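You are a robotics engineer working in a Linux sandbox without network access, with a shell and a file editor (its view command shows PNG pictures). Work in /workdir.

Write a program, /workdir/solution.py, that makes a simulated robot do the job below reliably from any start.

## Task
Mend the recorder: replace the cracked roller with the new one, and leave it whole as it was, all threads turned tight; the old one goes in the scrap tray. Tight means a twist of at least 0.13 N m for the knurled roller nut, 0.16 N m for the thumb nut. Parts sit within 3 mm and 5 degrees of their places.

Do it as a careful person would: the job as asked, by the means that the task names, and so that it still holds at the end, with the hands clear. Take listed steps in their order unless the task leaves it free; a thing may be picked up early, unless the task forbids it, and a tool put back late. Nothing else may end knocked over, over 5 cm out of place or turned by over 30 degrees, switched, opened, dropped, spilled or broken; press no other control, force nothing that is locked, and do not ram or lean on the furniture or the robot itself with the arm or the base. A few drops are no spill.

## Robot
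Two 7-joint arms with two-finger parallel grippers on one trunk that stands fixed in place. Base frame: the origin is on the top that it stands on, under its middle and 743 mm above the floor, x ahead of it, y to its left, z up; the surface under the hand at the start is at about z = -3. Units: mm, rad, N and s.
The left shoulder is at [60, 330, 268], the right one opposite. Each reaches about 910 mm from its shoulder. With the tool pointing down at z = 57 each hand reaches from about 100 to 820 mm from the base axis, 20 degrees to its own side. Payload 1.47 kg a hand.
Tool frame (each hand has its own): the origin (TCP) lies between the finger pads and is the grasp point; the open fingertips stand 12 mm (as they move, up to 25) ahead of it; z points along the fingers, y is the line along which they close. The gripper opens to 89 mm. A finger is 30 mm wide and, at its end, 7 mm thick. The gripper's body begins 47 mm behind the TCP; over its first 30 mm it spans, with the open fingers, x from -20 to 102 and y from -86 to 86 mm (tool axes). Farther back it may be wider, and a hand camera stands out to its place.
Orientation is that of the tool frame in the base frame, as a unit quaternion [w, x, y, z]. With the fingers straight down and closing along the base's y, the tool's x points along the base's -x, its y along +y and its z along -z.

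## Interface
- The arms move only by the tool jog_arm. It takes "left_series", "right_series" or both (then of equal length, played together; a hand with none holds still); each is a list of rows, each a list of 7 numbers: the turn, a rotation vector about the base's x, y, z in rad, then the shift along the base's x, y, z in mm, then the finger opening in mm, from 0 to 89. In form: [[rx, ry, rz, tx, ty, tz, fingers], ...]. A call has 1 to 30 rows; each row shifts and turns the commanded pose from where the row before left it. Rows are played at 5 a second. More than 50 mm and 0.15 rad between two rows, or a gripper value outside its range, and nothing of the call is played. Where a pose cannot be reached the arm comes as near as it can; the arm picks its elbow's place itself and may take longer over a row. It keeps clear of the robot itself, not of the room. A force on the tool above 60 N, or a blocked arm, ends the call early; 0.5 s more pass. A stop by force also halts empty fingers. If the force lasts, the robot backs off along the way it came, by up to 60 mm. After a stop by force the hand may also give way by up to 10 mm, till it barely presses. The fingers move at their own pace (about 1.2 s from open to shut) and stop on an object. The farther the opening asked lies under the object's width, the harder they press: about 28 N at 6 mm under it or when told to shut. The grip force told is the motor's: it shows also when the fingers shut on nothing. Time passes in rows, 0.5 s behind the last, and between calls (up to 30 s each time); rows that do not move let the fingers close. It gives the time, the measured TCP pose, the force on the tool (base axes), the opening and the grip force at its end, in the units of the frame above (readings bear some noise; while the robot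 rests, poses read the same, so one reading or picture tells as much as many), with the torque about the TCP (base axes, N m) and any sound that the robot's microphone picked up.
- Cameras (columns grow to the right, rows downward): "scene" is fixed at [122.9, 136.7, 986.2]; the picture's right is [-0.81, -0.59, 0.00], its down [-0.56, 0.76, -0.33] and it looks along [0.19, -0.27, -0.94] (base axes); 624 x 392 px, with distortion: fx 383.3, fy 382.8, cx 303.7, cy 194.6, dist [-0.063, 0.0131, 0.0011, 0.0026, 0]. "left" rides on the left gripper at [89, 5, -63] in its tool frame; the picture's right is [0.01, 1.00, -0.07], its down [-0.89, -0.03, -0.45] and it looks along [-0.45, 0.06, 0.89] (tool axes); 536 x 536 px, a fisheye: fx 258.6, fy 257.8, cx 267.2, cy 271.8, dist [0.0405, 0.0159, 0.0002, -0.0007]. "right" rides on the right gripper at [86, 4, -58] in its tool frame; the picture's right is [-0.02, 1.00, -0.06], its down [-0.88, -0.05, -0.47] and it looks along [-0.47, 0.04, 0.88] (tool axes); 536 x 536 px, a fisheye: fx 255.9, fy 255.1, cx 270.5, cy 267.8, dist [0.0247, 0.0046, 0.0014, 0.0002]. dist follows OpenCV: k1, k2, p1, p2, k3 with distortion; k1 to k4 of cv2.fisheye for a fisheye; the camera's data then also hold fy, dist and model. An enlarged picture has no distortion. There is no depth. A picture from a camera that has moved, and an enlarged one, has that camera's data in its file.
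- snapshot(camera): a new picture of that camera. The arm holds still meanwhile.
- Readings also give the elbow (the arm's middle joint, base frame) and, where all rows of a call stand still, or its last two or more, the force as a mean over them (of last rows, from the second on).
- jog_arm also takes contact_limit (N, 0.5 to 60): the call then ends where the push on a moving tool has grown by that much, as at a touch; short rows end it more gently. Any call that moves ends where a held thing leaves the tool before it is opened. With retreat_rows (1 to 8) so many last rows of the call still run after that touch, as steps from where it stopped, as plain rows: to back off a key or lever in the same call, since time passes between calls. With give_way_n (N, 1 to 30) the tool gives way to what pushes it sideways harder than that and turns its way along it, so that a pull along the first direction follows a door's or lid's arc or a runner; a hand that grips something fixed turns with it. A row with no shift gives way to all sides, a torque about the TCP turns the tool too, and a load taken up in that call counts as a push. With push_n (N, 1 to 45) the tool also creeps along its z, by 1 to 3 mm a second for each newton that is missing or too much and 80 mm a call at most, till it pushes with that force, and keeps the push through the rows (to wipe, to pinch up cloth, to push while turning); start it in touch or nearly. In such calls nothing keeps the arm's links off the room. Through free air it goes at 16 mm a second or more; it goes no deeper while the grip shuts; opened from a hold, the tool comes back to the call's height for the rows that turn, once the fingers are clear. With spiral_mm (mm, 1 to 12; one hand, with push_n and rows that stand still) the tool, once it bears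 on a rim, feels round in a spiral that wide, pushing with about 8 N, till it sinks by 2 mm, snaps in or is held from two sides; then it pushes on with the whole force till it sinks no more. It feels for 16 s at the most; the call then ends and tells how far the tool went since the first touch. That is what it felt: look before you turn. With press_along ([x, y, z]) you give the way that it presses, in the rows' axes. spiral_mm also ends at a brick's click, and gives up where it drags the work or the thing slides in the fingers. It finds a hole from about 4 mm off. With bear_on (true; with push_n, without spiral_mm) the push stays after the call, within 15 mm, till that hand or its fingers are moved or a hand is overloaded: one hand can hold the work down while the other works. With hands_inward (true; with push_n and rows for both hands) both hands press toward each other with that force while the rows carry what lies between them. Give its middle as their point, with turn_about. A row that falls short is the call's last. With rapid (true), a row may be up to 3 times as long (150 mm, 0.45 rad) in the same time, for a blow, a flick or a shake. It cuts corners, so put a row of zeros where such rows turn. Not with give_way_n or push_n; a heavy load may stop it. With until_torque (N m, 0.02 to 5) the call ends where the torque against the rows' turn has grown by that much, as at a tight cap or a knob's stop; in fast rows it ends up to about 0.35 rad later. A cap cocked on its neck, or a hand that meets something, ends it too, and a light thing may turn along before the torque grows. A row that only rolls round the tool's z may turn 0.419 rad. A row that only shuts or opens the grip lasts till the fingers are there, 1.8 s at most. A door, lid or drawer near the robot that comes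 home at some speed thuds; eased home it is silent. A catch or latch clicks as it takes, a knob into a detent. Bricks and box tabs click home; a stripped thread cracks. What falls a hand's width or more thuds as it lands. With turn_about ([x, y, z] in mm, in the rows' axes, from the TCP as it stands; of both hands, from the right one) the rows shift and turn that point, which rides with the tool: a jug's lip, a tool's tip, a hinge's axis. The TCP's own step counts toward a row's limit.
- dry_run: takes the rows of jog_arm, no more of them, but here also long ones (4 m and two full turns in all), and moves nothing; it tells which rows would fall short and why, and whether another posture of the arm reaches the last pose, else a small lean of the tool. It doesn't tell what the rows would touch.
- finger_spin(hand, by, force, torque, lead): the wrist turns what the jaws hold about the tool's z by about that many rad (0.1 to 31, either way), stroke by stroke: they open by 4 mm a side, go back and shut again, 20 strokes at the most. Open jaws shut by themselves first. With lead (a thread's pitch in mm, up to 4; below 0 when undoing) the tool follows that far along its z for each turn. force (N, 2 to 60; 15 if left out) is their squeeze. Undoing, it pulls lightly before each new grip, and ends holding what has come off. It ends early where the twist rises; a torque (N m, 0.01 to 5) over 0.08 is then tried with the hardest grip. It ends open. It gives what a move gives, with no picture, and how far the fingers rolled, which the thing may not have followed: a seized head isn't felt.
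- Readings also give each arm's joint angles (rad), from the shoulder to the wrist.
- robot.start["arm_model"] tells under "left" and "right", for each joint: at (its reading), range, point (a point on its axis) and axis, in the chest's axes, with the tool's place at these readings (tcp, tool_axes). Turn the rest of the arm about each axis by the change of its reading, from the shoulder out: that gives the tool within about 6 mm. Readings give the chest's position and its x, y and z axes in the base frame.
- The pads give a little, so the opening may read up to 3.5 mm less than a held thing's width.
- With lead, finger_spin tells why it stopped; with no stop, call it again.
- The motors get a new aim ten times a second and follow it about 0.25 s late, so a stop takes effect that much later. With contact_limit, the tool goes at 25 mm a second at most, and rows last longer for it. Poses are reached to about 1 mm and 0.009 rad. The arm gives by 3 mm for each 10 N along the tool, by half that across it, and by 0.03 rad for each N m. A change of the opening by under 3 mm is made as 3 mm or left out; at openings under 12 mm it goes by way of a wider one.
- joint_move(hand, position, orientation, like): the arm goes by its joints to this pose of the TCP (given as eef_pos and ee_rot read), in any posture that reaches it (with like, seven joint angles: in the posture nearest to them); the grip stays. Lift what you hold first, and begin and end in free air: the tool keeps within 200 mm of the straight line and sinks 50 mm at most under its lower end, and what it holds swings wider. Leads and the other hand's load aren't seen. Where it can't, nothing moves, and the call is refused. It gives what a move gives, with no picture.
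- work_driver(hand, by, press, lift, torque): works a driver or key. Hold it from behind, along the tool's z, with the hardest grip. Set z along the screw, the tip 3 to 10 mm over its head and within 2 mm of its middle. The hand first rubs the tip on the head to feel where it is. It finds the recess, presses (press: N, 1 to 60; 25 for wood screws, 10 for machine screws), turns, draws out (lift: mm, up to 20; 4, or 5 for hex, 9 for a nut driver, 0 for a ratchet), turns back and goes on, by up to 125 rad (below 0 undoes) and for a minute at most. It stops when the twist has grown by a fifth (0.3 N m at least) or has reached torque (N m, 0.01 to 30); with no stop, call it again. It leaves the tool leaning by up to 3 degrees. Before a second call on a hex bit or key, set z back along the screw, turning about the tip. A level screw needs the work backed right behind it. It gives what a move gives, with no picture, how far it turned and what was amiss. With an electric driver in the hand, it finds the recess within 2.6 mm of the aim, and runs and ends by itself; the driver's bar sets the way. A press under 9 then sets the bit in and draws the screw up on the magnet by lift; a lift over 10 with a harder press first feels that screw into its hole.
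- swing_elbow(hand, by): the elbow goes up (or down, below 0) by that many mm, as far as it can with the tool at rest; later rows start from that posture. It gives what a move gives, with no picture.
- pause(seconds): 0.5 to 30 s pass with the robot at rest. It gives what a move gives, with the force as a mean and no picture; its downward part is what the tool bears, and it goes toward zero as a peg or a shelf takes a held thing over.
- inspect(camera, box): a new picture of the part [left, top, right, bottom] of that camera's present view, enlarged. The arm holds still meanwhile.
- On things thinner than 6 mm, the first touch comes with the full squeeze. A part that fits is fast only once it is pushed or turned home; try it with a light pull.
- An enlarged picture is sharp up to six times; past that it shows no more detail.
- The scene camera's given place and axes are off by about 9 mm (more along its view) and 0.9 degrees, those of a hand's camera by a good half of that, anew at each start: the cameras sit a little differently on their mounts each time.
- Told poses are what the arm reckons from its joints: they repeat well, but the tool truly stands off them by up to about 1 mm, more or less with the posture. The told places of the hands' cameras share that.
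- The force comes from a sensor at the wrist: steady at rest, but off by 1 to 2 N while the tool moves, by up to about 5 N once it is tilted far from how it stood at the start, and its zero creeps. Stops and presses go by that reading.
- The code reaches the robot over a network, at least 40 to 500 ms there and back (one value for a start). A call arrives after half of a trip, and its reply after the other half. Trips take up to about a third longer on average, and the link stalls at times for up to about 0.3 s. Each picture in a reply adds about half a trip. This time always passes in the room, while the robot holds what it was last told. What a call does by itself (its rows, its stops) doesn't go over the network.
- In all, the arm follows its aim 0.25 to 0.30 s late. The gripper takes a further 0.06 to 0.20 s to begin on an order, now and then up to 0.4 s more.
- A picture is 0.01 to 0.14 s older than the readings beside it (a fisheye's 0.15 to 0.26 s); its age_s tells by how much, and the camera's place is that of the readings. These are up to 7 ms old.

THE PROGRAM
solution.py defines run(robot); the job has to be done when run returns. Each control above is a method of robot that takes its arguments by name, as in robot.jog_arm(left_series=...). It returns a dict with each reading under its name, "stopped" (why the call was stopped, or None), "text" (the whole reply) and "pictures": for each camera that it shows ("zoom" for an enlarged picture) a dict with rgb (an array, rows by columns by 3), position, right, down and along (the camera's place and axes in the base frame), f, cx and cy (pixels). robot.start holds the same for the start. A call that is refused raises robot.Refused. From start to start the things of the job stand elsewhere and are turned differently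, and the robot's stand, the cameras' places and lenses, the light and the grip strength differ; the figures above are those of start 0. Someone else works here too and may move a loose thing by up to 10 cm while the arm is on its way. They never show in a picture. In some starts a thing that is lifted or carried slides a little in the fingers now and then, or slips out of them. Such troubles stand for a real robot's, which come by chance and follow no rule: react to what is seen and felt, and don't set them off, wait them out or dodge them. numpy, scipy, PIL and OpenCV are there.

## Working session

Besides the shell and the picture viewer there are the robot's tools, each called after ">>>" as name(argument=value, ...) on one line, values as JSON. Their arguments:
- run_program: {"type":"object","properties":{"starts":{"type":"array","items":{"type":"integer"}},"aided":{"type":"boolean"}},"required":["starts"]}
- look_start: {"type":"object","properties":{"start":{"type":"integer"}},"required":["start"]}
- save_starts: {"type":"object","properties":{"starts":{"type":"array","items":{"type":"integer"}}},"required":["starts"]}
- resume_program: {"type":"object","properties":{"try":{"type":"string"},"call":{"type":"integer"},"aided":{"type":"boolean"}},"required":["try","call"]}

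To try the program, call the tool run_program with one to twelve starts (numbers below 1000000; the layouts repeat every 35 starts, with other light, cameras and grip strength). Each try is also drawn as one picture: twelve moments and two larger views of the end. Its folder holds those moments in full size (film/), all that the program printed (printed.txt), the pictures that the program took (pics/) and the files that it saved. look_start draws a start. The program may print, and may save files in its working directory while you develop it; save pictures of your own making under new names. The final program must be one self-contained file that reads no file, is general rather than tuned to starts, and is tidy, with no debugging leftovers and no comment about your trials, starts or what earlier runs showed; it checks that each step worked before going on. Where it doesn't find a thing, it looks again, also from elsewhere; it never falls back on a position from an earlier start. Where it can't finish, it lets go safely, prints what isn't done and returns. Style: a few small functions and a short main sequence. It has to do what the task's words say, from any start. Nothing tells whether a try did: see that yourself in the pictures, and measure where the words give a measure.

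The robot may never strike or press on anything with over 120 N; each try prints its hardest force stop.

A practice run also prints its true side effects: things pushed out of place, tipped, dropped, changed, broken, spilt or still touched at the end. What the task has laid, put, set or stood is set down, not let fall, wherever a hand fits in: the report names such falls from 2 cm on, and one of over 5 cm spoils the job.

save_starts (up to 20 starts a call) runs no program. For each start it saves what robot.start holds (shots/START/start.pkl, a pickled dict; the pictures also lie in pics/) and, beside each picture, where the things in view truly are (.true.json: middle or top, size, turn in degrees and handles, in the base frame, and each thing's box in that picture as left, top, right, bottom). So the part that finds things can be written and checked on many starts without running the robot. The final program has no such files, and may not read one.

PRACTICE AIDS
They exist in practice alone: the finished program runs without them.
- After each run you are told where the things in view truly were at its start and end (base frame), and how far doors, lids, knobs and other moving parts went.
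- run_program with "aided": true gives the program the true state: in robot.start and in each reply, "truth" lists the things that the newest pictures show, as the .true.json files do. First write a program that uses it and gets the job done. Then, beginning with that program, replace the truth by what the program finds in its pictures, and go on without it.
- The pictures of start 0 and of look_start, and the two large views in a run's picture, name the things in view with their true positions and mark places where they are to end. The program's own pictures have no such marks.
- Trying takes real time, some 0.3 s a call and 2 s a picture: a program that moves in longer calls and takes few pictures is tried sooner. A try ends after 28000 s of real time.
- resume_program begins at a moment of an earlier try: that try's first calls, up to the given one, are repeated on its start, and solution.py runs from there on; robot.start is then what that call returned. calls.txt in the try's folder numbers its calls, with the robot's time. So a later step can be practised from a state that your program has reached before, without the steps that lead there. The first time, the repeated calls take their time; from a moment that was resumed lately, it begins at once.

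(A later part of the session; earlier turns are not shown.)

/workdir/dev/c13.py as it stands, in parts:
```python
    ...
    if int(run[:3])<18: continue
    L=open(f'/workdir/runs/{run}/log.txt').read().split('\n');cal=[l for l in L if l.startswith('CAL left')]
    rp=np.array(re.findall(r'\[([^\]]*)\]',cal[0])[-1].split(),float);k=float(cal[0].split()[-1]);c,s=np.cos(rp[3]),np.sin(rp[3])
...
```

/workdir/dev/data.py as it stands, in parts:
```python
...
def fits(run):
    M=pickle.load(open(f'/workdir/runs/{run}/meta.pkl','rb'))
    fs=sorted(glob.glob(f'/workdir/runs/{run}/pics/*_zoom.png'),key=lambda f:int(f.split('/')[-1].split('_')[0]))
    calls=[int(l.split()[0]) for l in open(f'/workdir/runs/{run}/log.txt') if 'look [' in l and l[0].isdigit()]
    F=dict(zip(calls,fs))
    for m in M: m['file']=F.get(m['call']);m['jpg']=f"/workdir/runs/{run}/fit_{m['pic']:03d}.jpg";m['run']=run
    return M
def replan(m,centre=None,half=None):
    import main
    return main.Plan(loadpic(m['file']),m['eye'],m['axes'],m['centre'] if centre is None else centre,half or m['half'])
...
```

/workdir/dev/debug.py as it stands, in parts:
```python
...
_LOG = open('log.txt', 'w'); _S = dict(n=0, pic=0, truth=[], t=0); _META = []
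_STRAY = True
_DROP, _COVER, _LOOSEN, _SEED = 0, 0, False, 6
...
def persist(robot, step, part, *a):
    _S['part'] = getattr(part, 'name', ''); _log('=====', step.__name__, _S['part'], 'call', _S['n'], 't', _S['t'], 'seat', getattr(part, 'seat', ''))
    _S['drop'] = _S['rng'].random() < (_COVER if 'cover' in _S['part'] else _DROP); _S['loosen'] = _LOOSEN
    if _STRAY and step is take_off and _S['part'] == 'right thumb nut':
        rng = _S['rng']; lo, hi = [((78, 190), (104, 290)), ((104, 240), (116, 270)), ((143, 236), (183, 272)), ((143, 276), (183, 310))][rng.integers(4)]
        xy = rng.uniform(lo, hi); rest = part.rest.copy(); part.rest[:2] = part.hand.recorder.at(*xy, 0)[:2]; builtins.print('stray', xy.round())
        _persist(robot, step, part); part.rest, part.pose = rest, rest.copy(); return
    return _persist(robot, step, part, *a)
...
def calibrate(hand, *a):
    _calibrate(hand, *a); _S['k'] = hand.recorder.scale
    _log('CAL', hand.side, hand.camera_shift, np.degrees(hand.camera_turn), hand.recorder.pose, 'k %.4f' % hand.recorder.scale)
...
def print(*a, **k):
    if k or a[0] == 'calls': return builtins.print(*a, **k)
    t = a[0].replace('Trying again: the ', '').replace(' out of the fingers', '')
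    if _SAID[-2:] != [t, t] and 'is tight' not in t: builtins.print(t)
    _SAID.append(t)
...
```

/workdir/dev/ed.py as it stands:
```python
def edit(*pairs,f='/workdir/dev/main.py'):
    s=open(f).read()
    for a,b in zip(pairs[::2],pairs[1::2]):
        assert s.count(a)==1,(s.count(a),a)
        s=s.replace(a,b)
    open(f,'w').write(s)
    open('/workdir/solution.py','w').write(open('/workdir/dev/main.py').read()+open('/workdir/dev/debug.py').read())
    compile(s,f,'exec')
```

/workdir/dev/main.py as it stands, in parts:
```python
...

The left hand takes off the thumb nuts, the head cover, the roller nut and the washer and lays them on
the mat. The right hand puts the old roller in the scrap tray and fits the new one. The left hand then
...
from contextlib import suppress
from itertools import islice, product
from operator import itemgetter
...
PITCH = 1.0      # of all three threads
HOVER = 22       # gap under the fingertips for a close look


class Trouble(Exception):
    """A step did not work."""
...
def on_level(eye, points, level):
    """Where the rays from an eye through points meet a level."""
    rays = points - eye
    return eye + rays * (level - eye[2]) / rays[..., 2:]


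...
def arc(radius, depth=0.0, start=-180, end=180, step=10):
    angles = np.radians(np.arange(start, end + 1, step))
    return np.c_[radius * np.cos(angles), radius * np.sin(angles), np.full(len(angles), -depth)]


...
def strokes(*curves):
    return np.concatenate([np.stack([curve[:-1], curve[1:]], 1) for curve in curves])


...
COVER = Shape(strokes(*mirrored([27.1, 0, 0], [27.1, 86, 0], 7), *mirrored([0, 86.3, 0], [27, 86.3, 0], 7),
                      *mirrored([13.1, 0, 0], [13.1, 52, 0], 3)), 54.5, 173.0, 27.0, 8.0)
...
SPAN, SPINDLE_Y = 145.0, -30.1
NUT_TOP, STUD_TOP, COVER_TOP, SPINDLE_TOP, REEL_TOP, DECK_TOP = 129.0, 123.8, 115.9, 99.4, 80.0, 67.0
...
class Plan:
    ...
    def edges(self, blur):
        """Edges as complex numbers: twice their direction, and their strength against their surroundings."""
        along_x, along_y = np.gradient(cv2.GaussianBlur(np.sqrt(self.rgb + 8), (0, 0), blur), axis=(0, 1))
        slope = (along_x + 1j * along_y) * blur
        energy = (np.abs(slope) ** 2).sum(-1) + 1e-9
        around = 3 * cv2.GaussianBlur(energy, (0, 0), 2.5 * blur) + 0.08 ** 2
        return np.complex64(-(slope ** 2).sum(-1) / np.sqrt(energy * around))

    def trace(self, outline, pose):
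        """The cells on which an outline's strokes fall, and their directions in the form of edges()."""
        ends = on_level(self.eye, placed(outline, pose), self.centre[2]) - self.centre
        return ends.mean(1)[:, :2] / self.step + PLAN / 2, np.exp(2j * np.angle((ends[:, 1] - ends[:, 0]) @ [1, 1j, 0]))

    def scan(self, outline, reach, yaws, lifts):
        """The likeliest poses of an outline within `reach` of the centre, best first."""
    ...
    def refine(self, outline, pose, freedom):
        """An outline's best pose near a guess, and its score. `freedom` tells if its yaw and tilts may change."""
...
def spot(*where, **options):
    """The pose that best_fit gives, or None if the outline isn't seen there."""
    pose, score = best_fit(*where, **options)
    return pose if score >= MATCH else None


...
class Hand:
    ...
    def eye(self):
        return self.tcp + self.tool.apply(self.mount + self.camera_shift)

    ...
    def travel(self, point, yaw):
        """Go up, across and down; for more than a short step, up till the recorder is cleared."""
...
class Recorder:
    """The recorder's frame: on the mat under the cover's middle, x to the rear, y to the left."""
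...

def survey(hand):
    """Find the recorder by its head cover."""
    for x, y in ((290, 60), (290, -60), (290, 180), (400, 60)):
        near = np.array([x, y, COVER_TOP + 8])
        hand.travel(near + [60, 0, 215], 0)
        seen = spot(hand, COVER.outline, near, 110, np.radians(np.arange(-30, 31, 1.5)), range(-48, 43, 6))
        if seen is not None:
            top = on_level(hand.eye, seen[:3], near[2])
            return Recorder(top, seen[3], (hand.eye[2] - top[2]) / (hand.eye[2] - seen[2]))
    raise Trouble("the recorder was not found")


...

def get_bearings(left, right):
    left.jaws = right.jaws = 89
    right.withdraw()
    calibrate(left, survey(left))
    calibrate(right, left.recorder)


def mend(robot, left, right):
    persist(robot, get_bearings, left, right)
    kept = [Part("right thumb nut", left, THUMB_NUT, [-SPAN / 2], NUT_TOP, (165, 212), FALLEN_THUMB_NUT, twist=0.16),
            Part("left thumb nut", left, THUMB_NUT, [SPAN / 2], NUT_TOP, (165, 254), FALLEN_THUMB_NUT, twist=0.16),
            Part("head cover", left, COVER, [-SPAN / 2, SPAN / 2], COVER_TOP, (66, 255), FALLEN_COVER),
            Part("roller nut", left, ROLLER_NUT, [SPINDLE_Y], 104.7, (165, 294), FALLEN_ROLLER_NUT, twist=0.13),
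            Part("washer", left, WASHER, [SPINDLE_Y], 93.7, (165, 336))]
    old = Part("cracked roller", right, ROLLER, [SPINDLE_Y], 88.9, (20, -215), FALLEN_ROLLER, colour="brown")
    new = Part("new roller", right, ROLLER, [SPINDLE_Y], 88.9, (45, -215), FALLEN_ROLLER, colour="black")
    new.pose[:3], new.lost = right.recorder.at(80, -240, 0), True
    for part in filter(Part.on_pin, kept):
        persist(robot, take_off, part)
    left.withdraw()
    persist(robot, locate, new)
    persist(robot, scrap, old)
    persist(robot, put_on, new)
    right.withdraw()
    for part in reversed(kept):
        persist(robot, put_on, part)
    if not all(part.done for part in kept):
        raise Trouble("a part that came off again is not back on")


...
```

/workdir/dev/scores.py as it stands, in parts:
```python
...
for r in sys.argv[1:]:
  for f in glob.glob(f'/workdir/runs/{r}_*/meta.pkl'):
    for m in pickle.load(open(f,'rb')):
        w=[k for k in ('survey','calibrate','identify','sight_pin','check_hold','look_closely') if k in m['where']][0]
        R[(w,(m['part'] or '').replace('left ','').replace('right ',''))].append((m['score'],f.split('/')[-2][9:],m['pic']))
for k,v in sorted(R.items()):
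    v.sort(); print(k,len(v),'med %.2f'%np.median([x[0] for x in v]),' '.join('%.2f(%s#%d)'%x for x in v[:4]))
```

```bash
cd /workdir/dev && cat > sv2.py <<'E'
import glob,sys,numpy as np,main as M,re
from data import *
from multiprocessing import Pool
cv2.setNumThreads(1)
NUTS=M.strokes(*[M.arc(11.6,-11,step=20)+[0,y,0] for y in (-72.5,72.5)])
OUT={'old':M.COVER.outline,'nuts':np.vstack([M.COVER.outline,NUTS])}
def one(run):
    res=[]
    k=float([l for l in open(f'/workdir/runs/{run}/log.txt') if l.startswith('CAL left')][0].split()[-1])
    for m in fits(run):
        if 'survey' not in m['where']: continue
        pl=replan(m);r=[run]
        for name,o in OUT.items():
            g=pl.scan(o,110,np.radians(np.arange(-30,31,1.5)),range(-48,43,6))
            p,s=pl.refine(o,g[0],(1,0,0))
            far=[q for q in g if np.linalg.norm(q[:3]-p[:3])>25][:1]
            s2=pl.refine(o,far[0],(1,0,0))[1] if far else 0
            r+=[s,s2,(pl.eye[2]-pl.centre[2])/(pl.eye[2]-p[2])-k]
        res.append(r)
    return res
runs=[f.split('/')[-2] for r in ('020','025','027','030','031') for f in sorted(glob.glob(f'/workdir/runs/{r}_*/meta.pkl'))]
R=sum(Pool(2).map(one,runs),[]);A=np.array([r[1:] for r in R]);np.set_printoptions(precision=2,suppress=True,linewidth=200)
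for i,n in enumerate(OUT): print(n,'score',np.sort(A[:,3*i])[:6],'margin',np.sort(A[:,3*i]-A[:,3*i+1])[:10],'k err',np.sort(abs(A[:,3*i+2]))[-4:])
E
time python3 sv2.py
```

```text
old score [0.56 0.56 0.56 0.57 0.6  0.6 ] margin [0.02 0.05 0.06 0.07 0.07 0.07 0.07 0.08 0.08 0.08] k err [0.05 0.06 0.08 0.21]
nuts score [0.53 0.55 0.55 0.55 0.56 0.56] margin [-0.    0.13  0.16  0.17  0.17  0.17  0.17  0.18  0.18  0.18] k err [0.05 0.05 0.05 0.08]
real	5m42.083s
user	10m25.381s
sys	0m0.311s
```

```bash
cd /workdir/dev && cat > ch2.py <<'E'
import glob,sys,numpy as np,main as M,re
from data import *
from multiprocessing import Pool
from scipy import ndimage
cv2.setNumThreads(1);np.set_printoptions(precision=2,suppress=True,linewidth=200)
runs=[f.split('/')[-2] for r in ('030','031') for f in sorted(glob.glob(f'/workdir/runs/{r}_*/meta.pkl'))]
ms=[m for run in runs for m in fits(run) if m['part']=='head cover' and 'check_hold' in m['where'] and not m['freedom'][1] and m['score']>.58]
rs=np.arange(2.5,6,.25);ys=np.arange(70.5,74.6,.5);S=np.zeros((2,len(ys),len(rs)))
for m in ms:
    pl=replan(m);f=pl.edges(pl.blur)
    for a,sg in enumerate((-1,1)):
      for i,y in enumerate(ys):
        for j,r in enumerate(rs):
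            c,d=pl.trace(M.strokes(M.arc(r,step=20)+[0,sg*y,0])*m['k'],m['pose']);S[a,i,j]+=(ndimage.map_coordinates(f,c.T,order=1)/d).real.mean()/len(ms)
for s in S: i,j=np.unravel_index(s.argmax(),s.shape);print(len(ms),ys[i],rs[j],s.max(),s[i])
E
python3 ch2.py
```

```text
45 73.5 3.75 0.6354749123528709 [0.36 0.44 0.51 0.57 0.62 0.64 0.63 0.59 0.52 0.44 0.36 0.29 0.23 0.18]
45 72.5 3.75 0.4983700354788584 [0.02 0.1  0.22 0.37 0.47 0.5  0.45 0.35 0.26 0.18 0.12 0.08 0.06 0.03]
```

```bash
cd /workdir/dev && cat > ch3.py <<'E'
import glob,sys,numpy as np,main as M,re
from data import *
from multiprocessing import Pool
cv2.setNumThreads(1);np.set_printoptions(precision=2,suppress=True,linewidth=200)
H=lambda st:M.strokes(*[M.arc(3.75,step=st)+[0,y,0] for y in (-72.5,72.5)])
OUT={'old':M.COVER.outline,'h30':np.vstack([M.COVER.outline,H(30)]),'h20':np.vstack([M.COVER.outline,H(20)])}
runs=[f.split('/')[-2] for r in ('020','030','031') for f in sorted(glob.glob(f'/workdir/runs/{r}_*/meta.pkl'))]
ms=[m for run in runs for m in fits(run) if m['part']=='head cover' and ('check_hold' in m['where'] or 'look_closely' in m['where']) and not m['freedom'][1] and m['score']>.4]
def one(m):
    pl=replan(m);hold='check_hold' in m['where'];r=[]
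    t=np.array([t['centre'] for t in m['truth'] if t['name']=='head cover'][0])
    for o in OUT.values():
        o=o*m['k'];g=pl.scan(o,14 if hold else 10,[m['pose'][3]],range(-12,9,2) if hold else range(-8,9,4))
        p,s=pl.refine(o,g[0],(1,0,0));q=pl.refine(o,g[0],(1,1,1))[0] if hold else p
        lv=pl.centre[2] if abs(p[2]-pl.centre[2])<(1.5 if hold else 2.5) else p[2]
        e=M.on_level(pl.eye,p[:3],lv)-t;r.append([s,e[1],np.degrees(np.hypot(*q[4:]))])
    return (0 if hold else 1 if t[2]>60 else 2),r
R=Pool(2).map(one,ms)
for c,cn in enumerate(('hold','on pins','on mat')):
    A=np.array([r for k,r in R if k==c])
    for i,n in enumerate(OUT): print(cn,len(A),n,'score',np.sort(A[:,i,0])[:5],'med %.2f'%np.median(A[:,i,0]),'ey %.2f sd %.2f'%(A[:,i,1].mean(),A[:,i,1].std()),np.sort(abs(A[:,i,1]))[-5:],'tilt',np.sort(A[:,i,2])[-4:])
E
time python3 ch3.py
```

```text
hold 86 old score [0.43 0.47 0.51 0.51 0.52] med 0.62 ey 0.43 sd 1.44 [3.45 3.55 4.   5.37 6.3 ] tilt [1.33 1.36 1.51 1.68]
hold 86 h30 score [0.37 0.41 0.5  0.5  0.5 ] med 0.61 ey 0.43 sd 1.10 [1.93 2.02 2.24 5.15 5.24] tilt [1.11 1.16 1.17 1.65]
hold 86 h20 score [0.35 0.42 0.45 0.49 0.5 ] med 0.61 ey 0.22 sd 1.23 [2.03 2.23 2.38 5.21 6.01] tilt [1.22 1.27 1.37 2.75]
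on pins 70 old score [0.66 0.68 0.68 0.68 0.69] med 0.75 ey 0.32 sd 0.64 [1.26 1.34 1.38 1.43 1.64] tilt [0. 0. 0. 0.]
on pins 70 h30 score [0.57 0.58 0.58 0.59 0.59] med 0.63 ey 0.35 sd 0.63 [1.34 1.39 1.44 1.45 1.55] tilt [0. 0. 0. 0.]
on pins 70 h20 score [0.52 0.53 0.54 0.55 0.56] med 0.60 ey 0.35 sd 0.64 [1.37 1.41 1.41 1.43 1.62] tilt [0. 0. 0. 0.]
on mat 72 old score [0.47 0.48 0.49 0.49 0.49] med 0.62 ey 0.36 sd 1.41 [3.45 3.6  3.74 4.29 4.32] tilt [0. 0. 0. 0.]
on mat 72 h30 score [0.41 0.43 0.44 0.45 0.46] med 0.61 ey -0.10 sd 0.76 [1.19 1.5  1.69 1.87 3.25] tilt [0. 0. 0. 0.]
on mat 72 h20 score [0.42 0.44 0.45 0.45 0.47] med 0.61 ey -0.12 sd 0.72 [1.12 1.52 1.69 1.89 3.19] tilt [0. 0. 0. 0.]
real	0m50.597s
user	1m38.972s
sys	0m0.242s
```

```bash
cd /workdir/dev && python3 - <<'E'
from ed import edit
edit('_STRAY = True','_STRAY = False',f='/workdir/dev/debug.py')
edit('from itertools import islice, product','from itertools import cycle, islice, product',
'''def survey(hand):
    """Find the recorder by its head cover."""
    for x, y in ((290, 60), (290, -60), (290, 180), (400, 60)):
        near = np.array([x, y, COVER_TOP + 8])
        hand.travel(near + [60, 0, 215], 0)
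        seen = spot(hand, COVER.outline, near, 110, np.radians(np.arange(-30, 31, 1.5)), range(-48, 43, 6))
        if seen is not None:
            top = on_level(hand.eye, seen[:3], near[2])
            return Recorder(top, seen[3], (hand.eye[2] - top[2]) / (hand.eye[2] - seen[2]))
    raise Trouble("the recorder was not found")
''','''def survey(hand, x, y):
    """Look round a place on the table for the recorder's head cover with its two nuts."""
    nuts = strokes(*(arc(11.6, step=20) + [0, side * SPAN / 2, 11] for side in (-1, 1)))
    near, yaws = np.array([x, y, COVER_TOP + 8]), np.radians(np.arange(-30, 31, 1.5))
    hand.travel(near + [60, 0, 215], 0)
    seen = spot(hand, np.vstack([COVER.outline, nuts]), near, 110, yaws, range(-48, 43, 6))
    if seen is None:
        raise Trouble("the recorder was not found")
    top = on_level(hand.eye, seen[:3], near[2])
    return Recorder(top, seen[3], (hand.eye[2] - top[2]) / (hand.eye[2] - seen[2]))
''',
'def get_bearings(left, right):','def get_bearings(left, right, lookouts):',
'calibrate(left, survey(left))','calibrate(left, survey(left, *next(lookouts)))',
'persist(robot, get_bearings, left, right)','persist(robot, get_bearings, left, right, cycle(LOOKOUTS))',
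'''HOVER = 22       # gap under the fingertips for a close look
''','''HOVER = 22       # gap under the fingertips for a close look
LOOKOUTS = ((290, 60), (290, -60), (290, 180), (400, 60))  # views that together take in the table before the robot
''')
E
cd .. && python3 dev/fake.py | tail -3; awk 'length>120' dev/main.py | wc -l; cp dev/main.py dev/main_v8.py; cp dev/main.py solution.py; python3 -m pyflakes solution.py 2>&1 | head -3
```

```text
The right thumb nut is tight at 0.30 N m.
The recorder is mended.
365
0
python3.13: No module named pyflakes
```

>>> run_program(starts=[1000,1001,1002,1003,1004,1005,1006,1007,1008,1009,1010,1011], aided=false)

```text
start 1000: the simulator could not run this start; take another

start 1001: the simulator could not run this start; take another

start 1002: the simulator could not run this start; take another

start 1003: the simulator could not run this start; take another

start 1004: the simulator could not run this start; take another

start 1005: the simulator could not run this start; take another

start 1006: the simulator could not run this start; take another

start 1007: the simulator could not run this start; take another

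start 1008: the simulator could not run this start; take another

start 1009: the simulator could not run this start; take another

start 1010: the simulator could not run this start; take another

start 1011: the simulator could not run this start; take another
```

```bash
cd /workdir && df -h . /tmp | cat && cmp dev/main.py solution.py && echo same && wc solution.py && ls | head -50 && du -sh . 2>/dev/null
```

```text
Filesystem      Size  Used Avail Use% Mounted on
/dev/vda        252G   12G   70G  14% /
/dev/vda        252G   12G   70G  14% /
same
  925  5374 43312 solution.py
dev
pics
runs
shots
solution.py
start0
9.9G	.
```

```bash
cd /workdir && sed -n 1,420p solution.py
```

```text
"""Replace a tape recorder's cracked pinch roller.

The left hand takes off the thumb nuts, the head cover, the roller nut and the washer and lays them on
the mat. The right hand puts the old roller in the scrap tray and fits the new one. The left hand then
puts everything back and turns the nuts tight. Parts are found by fitting their outlines to the hand
cameras' pictures; heights are found by touch. Units: mm, rad, N and N m.
"""
from collections import namedtuple
from contextlib import suppress
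from itertools import cycle, islice, product
from operator import itemgetter

import cv2
import numpy as np
from scipy import ndimage
from scipy.optimize import least_squares, minimize
from scipy.spatial.transform import Rotation

UP = np.array([0.0, 0.0, 1.0])
PLAN = 480       # cells along each side of a plan view
MATCH = 0.42     # least score of an outline that counts as found
CLEAR = 0.58     # score at which a search looks no further
SWEEP = 2.9      # the wrist is used up to this angle either way
PITCH = 1.0      # of all three threads
HOVER = 22       # gap under the fingertips for a close look
LOOKOUTS = ((290, 60), (290, -60), (290, 180), (400, 60))  # views that together take in the table before the robot


class Trouble(Exception):
    """A step did not work."""


# ---------------------------------------------------------------- geometry

def unit(vector):
    return vector / np.linalg.norm(vector)


def bearing(vector):
    return np.arctan2(vector[1], vector[0])


def apart(a, b):
    return np.linalg.norm(a[:2] - b[:2])


def wrapped(angle):
    return (angle + np.pi) % (2 * np.pi) - np.pi


def placed(points, pose):
    """Points carried to a pose, which is x, y, z, yaw and the tilts about x and y."""
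    return points @ Rotation.from_euler("zxy", pose[3:]).as_matrix().T + pose[:3]


def on_level(eye, points, level):
    """Where the rays from an eye through points meet a level."""
    rays = points - eye
    return eye + rays * (level - eye[2]) / rays[..., 2:]


def rim(pose, half_x, half_y=None):
    """Points all round a level circle or rectangle."""
    if half_y is None:
        return placed(arc(half_x, step=3), pose)
    corners = np.array([[1, 1, 0], [1, -1, 0], [-1, -1, 0], [-1, 1, 0]]) * [half_x, half_y, 0]
    return placed(np.linspace(corners, np.roll(corners, 1, 0), 60).reshape(-1, 3), pose)


def within(edge, point):
    """How far a point lies inside a rim; below 0 if outside."""
    return cv2.pointPolygonTest(cv2.convexHull(np.float32(edge[:, :2])), point[:2].tolist(), True)


# ---------------------------------------------------------------- shapes

def arc(radius, depth=0.0, start=-180, end=180, step=10):
    angles = np.radians(np.arange(start, end + 1, step))
    return np.c_[radius * np.cos(angles), radius * np.sin(angles), np.full(len(angles), -depth)]


def mirrored(start, end, count):
    """A line and its images across the x and y axes."""
    return [np.linspace(start, end, count + 1) * [x, y, 1] for x in (1, -1) for y in (1, -1)]


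def strokes(*curves):
    return np.concatenate([np.stack([curve[:-1], curve[1:]], 1) for curve in curves])


def upturned(nut):
    return nut._replace(outline=strokes(arc(nut.width / 2 - 0.2), arc(4.1, step=15)), lean=1.4)


def propped(shape, slope):
    """A long shape that slopes down toward y."""
    return shape._replace(outline=placed(shape.outline, np.r_[0, 0, 0, 0, -slope, 0]), lean=slope)


def on_side(shape, *rings):
    """A round shape lying with its top toward y. Each of its rings is a radius and a depth under the top."""
    radius, length = shape.width / 2, shape.height
    edges = [arc(r, 0, 10, 170, 20)[:, [0, 2, 1]] + [0, length / 2 - depth, -radius] for r, depth in rings]
    flanks = mirrored([radius + 0.15, 0, -radius], [radius + 0.15, length / 3, -radius], 2 + len(rings))
    return Shape(strokes(*edges, *flanks), shape.width, length, shape.width, radius - 7, lean=0.8)


# Sizes hold for a recorder with its posts SPAN apart and are scaled to the one that is found. Heights count from
# the mat. Outlines count from the middle of the top, and round ones have their x toward the camera. `spare` is how
# much of a part is left under the fingertips, and `lean` how far a fallen part is tilted to drop on its next face.
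Shape = namedtuple("Shape", "outline width length height spare lean", defaults=[0.0])
THUMB_NUT = Shape(strokes(arc(9.58), arc(11.64, 2.06), arc(11.7, 4.2, -60, 60)), 23.3, 23.3, 13.1, 2.5)
ROLLER_NUT = Shape(strokes(arc(7.6), arc(9.65, 2.05)), 19.2, 19.2, 11.1, 2.5)
WASHER = Shape(strokes(arc(13.6, 0.55, 90, 270), arc(13.6, 4.55, -90, 90), arc(4.1, step=20)), 27.3, 27.3, 5.0, 1.2)
ROLLER = Shape(strokes(arc(16.18, 0.6, 90, 270, 5), arc(16.1, 17.2, -80, 80), arc(6.83, 0.4, -140, 140)),
               32.3, 32.3, 17.2, 2.5)
COVER = Shape(strokes(*mirrored([27.1, 0, 0], [27.1, 86, 0], 7), *mirrored([0, 86.3, 0], [27, 86.3, 0], 7),
                      *mirrored([13.1, 0, 0], [13.1, 52, 0], 3)), 54.5, 173.0, 27.0, 8.0)
FALLEN_THUMB_NUT = upturned(THUMB_NUT), on_side(THUMB_NUT, (9.6, 0), (11.6, 2.1), (11.7, 4.2), (11.5, 13.1))
FALLEN_ROLLER_NUT = upturned(ROLLER_NUT), on_side(ROLLER_NUT, (7.6, 0), (9.6, 2.1), (9.7, 4.2), (9.5, 11.1))
FALLEN_ROLLER = (on_side(ROLLER, (16, 0.3), (16, 16.9)),)
FALLEN_COVER = (propped(COVER, 0.58),)
PIN = strokes(arc(2.0, step=20), arc(3.1, 1.5, 60, 300, 20), *mirrored([0, 3.08, -1.5], [0, 3.08, -6.5], 3))
TYRE = strokes(arc(11.5, 0, -35, 35, 5), arc(11.5, 0, 145, 215, 5))
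SPAN, SPINDLE_Y = 145.0, -30.1
NUT_TOP, STUD_TOP, COVER_TOP, SPINDLE_TOP, REEL_TOP, DECK_TOP = 129.0, 123.8, 115.9, 99.4, 80.0, 67.0

# What stands in the gripper's way, in the recorder's frame: x, y, top, and a radius or two half sides.
CASE = (52, 0, DECK_TOP, 136, 162)
FIXTURES = (CASE,
            (112, 81, REEL_TOP, 65), (112, -81, REEL_TOP, 65), (112, 81, 90, 10), (112, -81, 90, 10),  # reels, hubs
            (0, SPAN / 2, STUD_TOP, 5), (0, -SPAN / 2, STUD_TOP, 5),  # posts
            (0, -20, SPINDLE_TOP, 4, 13), (3, 33, 90, 8, 20),  # spindle with capstan, heads
            (-59, 61, 90, 10, 80), (310, -260, 250, 75, 220))  # keys, leaflet
# Where there is room to turn a fallen part over: x, y and the way the hand leans.
TURNING_PLACES = {"nut": (165, 336, 1.75), "roller": (25, -225, 0.0), "cover": (66, 280, -np.pi / 2)}


# ---------------------------------------------------------------- seeing

class Plan:
    """A picture redrawn as seen from above, true to scale on the level of `centre`."""

    def __init__(self, picture, eye, axes, centre, half):
        self.eye, self.centre, self.step = eye, np.array(centre), 2 * half / PLAN
        self.blur = max(0.8, 0.18 / self.step)
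        rays = (self.point(np.dstack(np.indices((PLAN, PLAN)))) - eye) @ axes.T
        pixels = rays[..., :2] / np.maximum(rays[..., 2:], 1) * picture["f"] + [picture["cx"], picture["cy"]]
        self.rgb = cv2.remap(np.float32(picture["rgb"]), np.float32(pixels - 0.5), None, cv2.INTER_LINEAR,
                             borderMode=cv2.BORDER_REPLICATE)

    def point(self, cells):
        return self.centre + (np.asarray(cells) - PLAN / 2) * self.step @ np.eye(3)[:2]

    def edges(self, blur):
        """Edges as complex numbers: twice their direction, and their strength against their surroundings."""
        along_x, along_y = np.gradient(cv2.GaussianBlur(np.sqrt(self.rgb + 8), (0, 0), blur), axis=(0, 1))
        slope = (along_x + 1j * along_y) * blur
        energy = (np.abs(slope) ** 2).sum(-1) + 1e-9
        around = 3 * cv2.GaussianBlur(energy, (0, 0), 2.5 * blur) + 0.08 ** 2
        return np.complex64(-(slope ** 2).sum(-1) / np.sqrt(energy * around))

    def trace(self, outline, pose):
        """The cells on which an outline's strokes fall, and their directions in the form of edges()."""
        ends = on_level(self.eye, placed(outline, pose), self.centre[2]) - self.centre
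        return ends.mean(1)[:, :2] / self.step + PLAN / 2, np.exp(2j * np.angle((ends[:, 1] - ends[:, 0]) @ [1, 1j, 0]))

    def scan(self, outline, reach, yaws, lifts):
        """The likeliest poses of an outline within `reach` of the centre, best first."""
        field, span, found = self.edges(2 * self.blur), int(reach / self.step), []
        for yaw, level in product(yaws, self.centre[2] + np.array(lifts)):
            cells, directions = self.trace(outline, np.r_[on_level(self.eye, self.centre, level), yaw, 0, 0])
            stencil = np.zeros_like(field)
            np.add.at(stencil, tuple(np.clip(cells.round().astype(int), 0, PLAN - 1).T), directions)
            pair = [np.dstack([f.real, f.imag]) for f in (field, stencil[span:-span, span:-span])]
            scores = cv2.matchTemplate(*pair, cv2.TM_CCORR) / len(cells)
            for i, j in np.argwhere((scores == cv2.dilate(scores, np.ones((25, 25)))) & (scores > MATCH / 2)):
                top = on_level(self.eye, self.point(np.r_[i, j] - span + PLAN / 2), level)
                found.append((scores[i, j], np.r_[top, yaw, 0, 0]))
        return [pose for score, pose in sorted(found, key=itemgetter(0), reverse=True)]

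    def refine(self, outline, pose, freedom):
        """An outline's best pose near a guess, and its score. `freedom` tells if its yaw and tilts may change."""
        ways = np.diag(np.r_[1, 1, 0, np.array(freedom) / outline.max()])
        ways[2, :3] = (pose[:3] - self.eye) / outline.max()
        ways = ways[ways.any(1)]

        def misfit(change):
            cells, directions = self.trace(outline, pose + change @ ways)
            return -(ndimage.map_coordinates(field, cells.T, order=1) / directions).real.mean()

        for blur in (2 * self.blur, self.blur):
            field, simplex = self.edges(blur), np.eye(len(ways) + 1, len(ways), -1) * blur * self.step
            best = minimize(misfit, simplex[0], method="Nelder-Mead",
                            options={"initial_simplex": simplex, "xatol": 0.005, "fatol": 0.001})
            pose = pose + best.x @ ways
        return pose, -best.fun

    def tyre_colour(self, pose):
        """The colour of the tyre of a roller at that pose; perished rubber is brown."""
        cells = np.clip(self.trace(TYRE, pose)[0].astype(int), 0, PLAN - 1)
        red, _, blue = np.median(self.rgb[tuple(cells.T)], axis=0)
        return "brown" if red > 1.6 * blue + 10 else "black"


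def scout(hand, outline, near, reach, yaws=None, lifts=(0,)):
    """Take a plan round a point and scan it, at those yaws (none for round things) and heights over the point."""
    yaws = [bearing(hand.eye - near)] if yaws is None else yaws
    highest = on_level(hand.eye, near, near[2] + max(lifts))
    points = on_level(hand.eye, np.vstack([placed(outline[:, 0], np.r_[highest, yaw, 0, 0]) for yaw in yaws]), near[2])
    plan = hand.look(near, np.vstack([points + [x, y, 0] for x, y in product((-reach - 1, reach + 1), repeat=2)]))
    return plan, plan.scan(outline, reach, yaws, lifts)


def best_fit(hand, outline, near, reach, yaws=None, lifts=(0,), tilted=False, colour=None):
    """The best pose of an outline near a point, and its score: 0 if it is much tilted or of the wrong colour."""
    plan, guesses = scout(hand, outline, near, reach, yaws, lifts)
    pose, score = plan.refine(outline, guesses[0], (yaws is not None, tilted, tilted)) if guesses else (None, 0)
    plausible = score and np.hypot(*pose[4:]) < 0.3 and colour in (None, plan.tyre_colour(pose))
    return pose, score if plausible else 0


def spot(*where, **options):
    """The pose that best_fit gives, or None if the outline isn't seen there."""
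    pose, score = best_fit(*where, **options)
    return pose if score >= MATCH else None


# ---------------------------------------------------------------- moving

def fingertips(opening):
    """How far the fingertips stand ahead of the TCP."""
    return np.sqrt(55 ** 2 - (opening / 2 - 9) ** 2) - 30


class Hand:
    """One arm with its fingers pointing down. It steers `point`, which rides at `offset` in the tool's axes."""

    def __init__(self, robot, side, parts):
        self.robot, self.side, self.sign = robot, side, 1 if side == "left" else -1
        self.offset, self.jaws, self.load = np.zeros(3), 89, None
        self.recorder, self.parts, self.tray = None, parts, np.empty((0, 3))
        self.read(robot.start)
        self.aim, self.aim_tool = self.tcp, self.tool
        self.shoulder = np.array(robot.start["arm_model"][side]["point"][0])
        self.lens = robot.start["pictures"][side]
        self.mount = self.tool.inv().apply(self.lens["position"] - self.tcp)
        self.axes = self.tool.inv().apply([self.lens[axis] for axis in ("right", "down", "along")])
        self.camera_shift, self.camera_turn = np.zeros(3), np.zeros(3)

    def read(self, reply):
        names = ("eef_pos", "ee_rot", "opening", "moment", "joint angles")
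        self.tcp, quaternion, self.opening, moment, joints = (np.array(reply[f"{self.side}_{n}"]) for n in names)
        self.tool = Rotation.from_quat(np.roll(quaternion, -1))
        self.wrist, self.twist = self.sign * joints[6], moment[2]

    @property
    def point(self):
        return self.tcp + self.tool.apply(self.offset)

    @property
    def eye(self):
        return self.tcp + self.tool.apply(self.mount + self.camera_shift)

    @property
    def yaw(self):
        return bearing(self.aim_tool.apply([-1, 0, 0]))

    def jog(self, rows, **options):
        """Play rows of turns and shifts, keeping track of the commanded pose; true if they were stopped early."""
        for batch in np.array_split(np.c_[rows, np.full(len(rows), self.jaws)], (len(rows) + 29) // 30):
            reply = self.robot.jog_arm(**{f"{self.side}_series": batch.tolist()}, **options)
            self.read(reply)
            for row in batch:
                self.aim, self.aim_tool = self.aim + row[3:6], Rotation.from_rotvec(row[:3]) * self.aim_tool
            if reply["stopped"] and "contact_limit" in options:
                self.aim[2] = self.tcp[2]
            elif reply["stopped"] or "push_n" in options or "out of reach" in reply["text"]:
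                self.aim, self.aim_tool = self.tcp, self.tool
            if self.load and self.opening < self.load.width - 5:
                part, self.load = self.load, None
                part.pose[:2], part.lost = self.point[:2], True
                raise Trouble(f"the {part.name} slipped out of the fingers")
            if reply["stopped"]:
                return True
        return False

    def grip(self, opening):
        self.jaws = opening
        self.jog(np.zeros((1, 6)))

    def steer(self, point, turn=0.0, lean=0.0, step=45, rate=0.4, **options):
        """Go straight to a point while turning about it, to end leaning away from the camera; true if stopped early."""
        start, leaning = self.aim + self.aim_tool.apply(self.offset), np.arcsin(self.aim_tool.apply([1, 0, 0])[2])
        way = np.linalg.norm(point - start) + abs(turn) * np.linalg.norm(self.offset[:2])
        count = min(max(way / step, abs(turn) / 0.14), max(way / 1.5, abs(turn) / rate)) + abs(lean - leaning) / 0.1
        angles = np.linspace([leaning, self.yaw], [lean, self.yaw + turn], int(count) + 2)
        tools = Rotation.concatenate([self.aim_tool, Rotation.from_euler("yz", angles[1:] + [np.pi, 0])])
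        path = np.linspace(start, point, len(angles)) - tools.apply(self.offset)
        return self.jog(np.c_[(tools[1:] * tools[:-1].inv()).as_rotvec(), np.diff(path, axis=0)], **options)

    def move(self, point, turn=0.0, **options):
        """Steer through free air. The next move makes good part of the error that is left."""
        stopped = self.steer(point, turn, **options)
        self.aim = (self.aim + self.tcp) / 2
        self.aim_tool = Rotation.concatenate([self.aim_tool, self.tool]).mean([3, 1])
        if stopped or np.linalg.norm(point - self.point) > 6:
            raise Trouble(f"the {self.side} hand did not get to {np.round(point)}")

    def settle(self, point):
        """Come down gently and exactly on a point."""
        self.move(point + UP * 3, step=5, contact_limit=4)
        for attempt in range(8):
            self.move(point, step=5, contact_limit=4)
            if max(apart(point, self.point), abs(point - self.point)[2]) < 0.4 + 0.05 * attempt:
                break

    def feel(self, rise, step, limit=3):
        """Go straight up or down; true if something held the hand back."""
        count = int(abs(rise) / step) + 1
        return self.jog([np.r_[0, 0, 0, UP * rise / count]] * count, contact_limit=limit)

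    def touch(self, level, beyond=6):
        """Go down to a touch; tells how far above `level` it came."""
        if self.point[2] < level + 8 or not self.feel(level + 4 - self.point[2], 4, 4):
            self.feel(level - beyond - self.point[2], 1.5)
        return self.point[2] - level

    def reaches(self, point):
        return 178 < apart(point, self.shoulder) < 650

    def turn_for(self, point, yaw):
        """The turn that gives the hand that yaw at that place, and the wrist's angle there."""
        unturned = self.wrist + bearing(self.tcp - self.shoulder) - bearing(point - self.shoulder)
        wrist = wrapped(unturned + yaw - self.yaw)
        return wrist - unturned, wrist

    def travel(self, point, yaw):
        """Go up, across and down; for more than a short step, up till the recorder is cleared."""
        level = point[2]
        if self.recorder and (apart(point, self.point) > 8 or abs(self.turn_for(point, yaw)[0]) > 0.2):
            level = max(level, self.recorder.at(0, 0, NUT_TOP)[2] + 42 - self.offset[2])
        if self.point[2] < level - 3:
            self.move(np.r_[self.point[:2], level])
        self.move(np.r_[point[:2], level], self.turn_for(point, yaw)[0], step=25 if self.load else 45)
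        if point[2] < level:
            self.move(point, contact_limit=6)

    def withdraw(self):
        self.travel(np.array([360, 400 * self.sign, 330]), self.sign * np.pi / 2)

    def look(self, centre, points):
        """A plan round `centre`, made from an enlarged picture that takes in those points."""
        rays = self.tool.inv().apply(points - self.eye) @ self.axes.T
        sideways = np.linalg.norm(rays[:, :2], axis=1, keepdims=True)
        pixels = rays[:, :2] / sideways * np.arctan2(sideways, rays[:, 2:]) * self.lens["f"]
        pixels = np.clip(pixels + [self.lens["cx"], self.lens["cy"]], 8, len(self.lens["rgb"]) - 8)
        box = np.r_[pixels.min(0) - 8, pixels.max(0) + 8].astype(int).tolist()
        picture = self.robot.inspect(camera=self.side, box=box)["pictures"]["zoom"]
        axes = Rotation.from_rotvec(self.tool.apply(self.camera_turn)).apply(
            [picture[axis] for axis in ("right", "down", "along")])
        eye = picture["position"] + self.tool.apply(self.camera_shift)
        return Plan(picture, eye, axes, centre, abs(points - centre).max())


# ---------------------------------------------------------------- the recorder and its parts

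class Recorder:
    """The recorder's frame: on the mat under the cover's middle, x to the rear, y to the left."""

    def __init__(self, cover_top, yaw, scale):
        self.yaw, self.scale = yaw, scale
        self.pose = np.r_[cover_top - UP * COVER_TOP * scale, yaw, 0, 0]
        self.rims = [rim(np.r_[self.at(x, y, top), yaw, 0, 0], *np.multiply(size, scale))
                     for x, y, top, *size in FIXTURES]
        self.case = self.rims[FIXTURES.index(CASE)]

    def at(self, x, y, z):
        return placed(np.array([x, y, z]) * self.scale, self.pose)


class Part:
    """A part, the hand that works it, the y of its pins, its top's height on them, and where it is laid aside."""

    def __init__(self, name, hand, shape, pins, top, rest, fallen=(), twist=0.0, colour=None):
        recorder = hand.recorder
        self.name, self.hand, self.shapes, self.twist, self.colour = name, hand, (shape, *fallen), twist, colour
        self.pins = [recorder.at(0, y, SPINDLE_TOP if y == SPINDLE_Y else STUD_TOP) for y in pins]
        self.seat = np.r_[recorder.at(0, np.mean(pins), top), recorder.yaw, 0, 0]
        self.rest = np.r_[recorder.at(*rest, shape.height), recorder.yaw, 0, 0]
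        self.pose, self.lost, self.done, self.failed_grips = self.seat.copy(), False, False, []
        self.assume(shape)
        hand.parts.append(self)

    def assume(self, shape):
        """Take the part to lie as one of its shapes."""
        self.outline, self.width, self.length, self.height, self.spare = (
            size * self.hand.recorder.scale for size in shape[:-1])
        self.lean, self.round, self.long = shape.lean, shape.width == shape.length, shape.length == COVER.length
        self.open = self.width + (14 if self.long else 9)
        self.offset = np.array([0, 0, fingertips(self.width) + self.spare - self.height])

    def on_pin(self):
        return apart(self.pose, self.seat) < 8

    def yaws(self, yaw, degrees, step=1.5):
        return None if self.round else yaw + np.radians(np.arange(-degrees, degrees + 1, step))

    def failed_yaws(self, pose):
        """The hand's yaws in the grips that failed at that place."""
        return [yaw for place, yaw in self.failed_grips if apart(place, pose) < 12]

    def surroundings(self):
        """The rims of the fixtures and of the other parts."""
        return self.hand.recorder.rims + [rim(other.pose, other.width / 2, None if other.round else other.length / 2)
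                                          for other in self.hand.parts if not (other is self or other.lost)]


def survey(hand, x, y):
    """Look round a place on the table for the recorder's head cover with its two nuts."""
```

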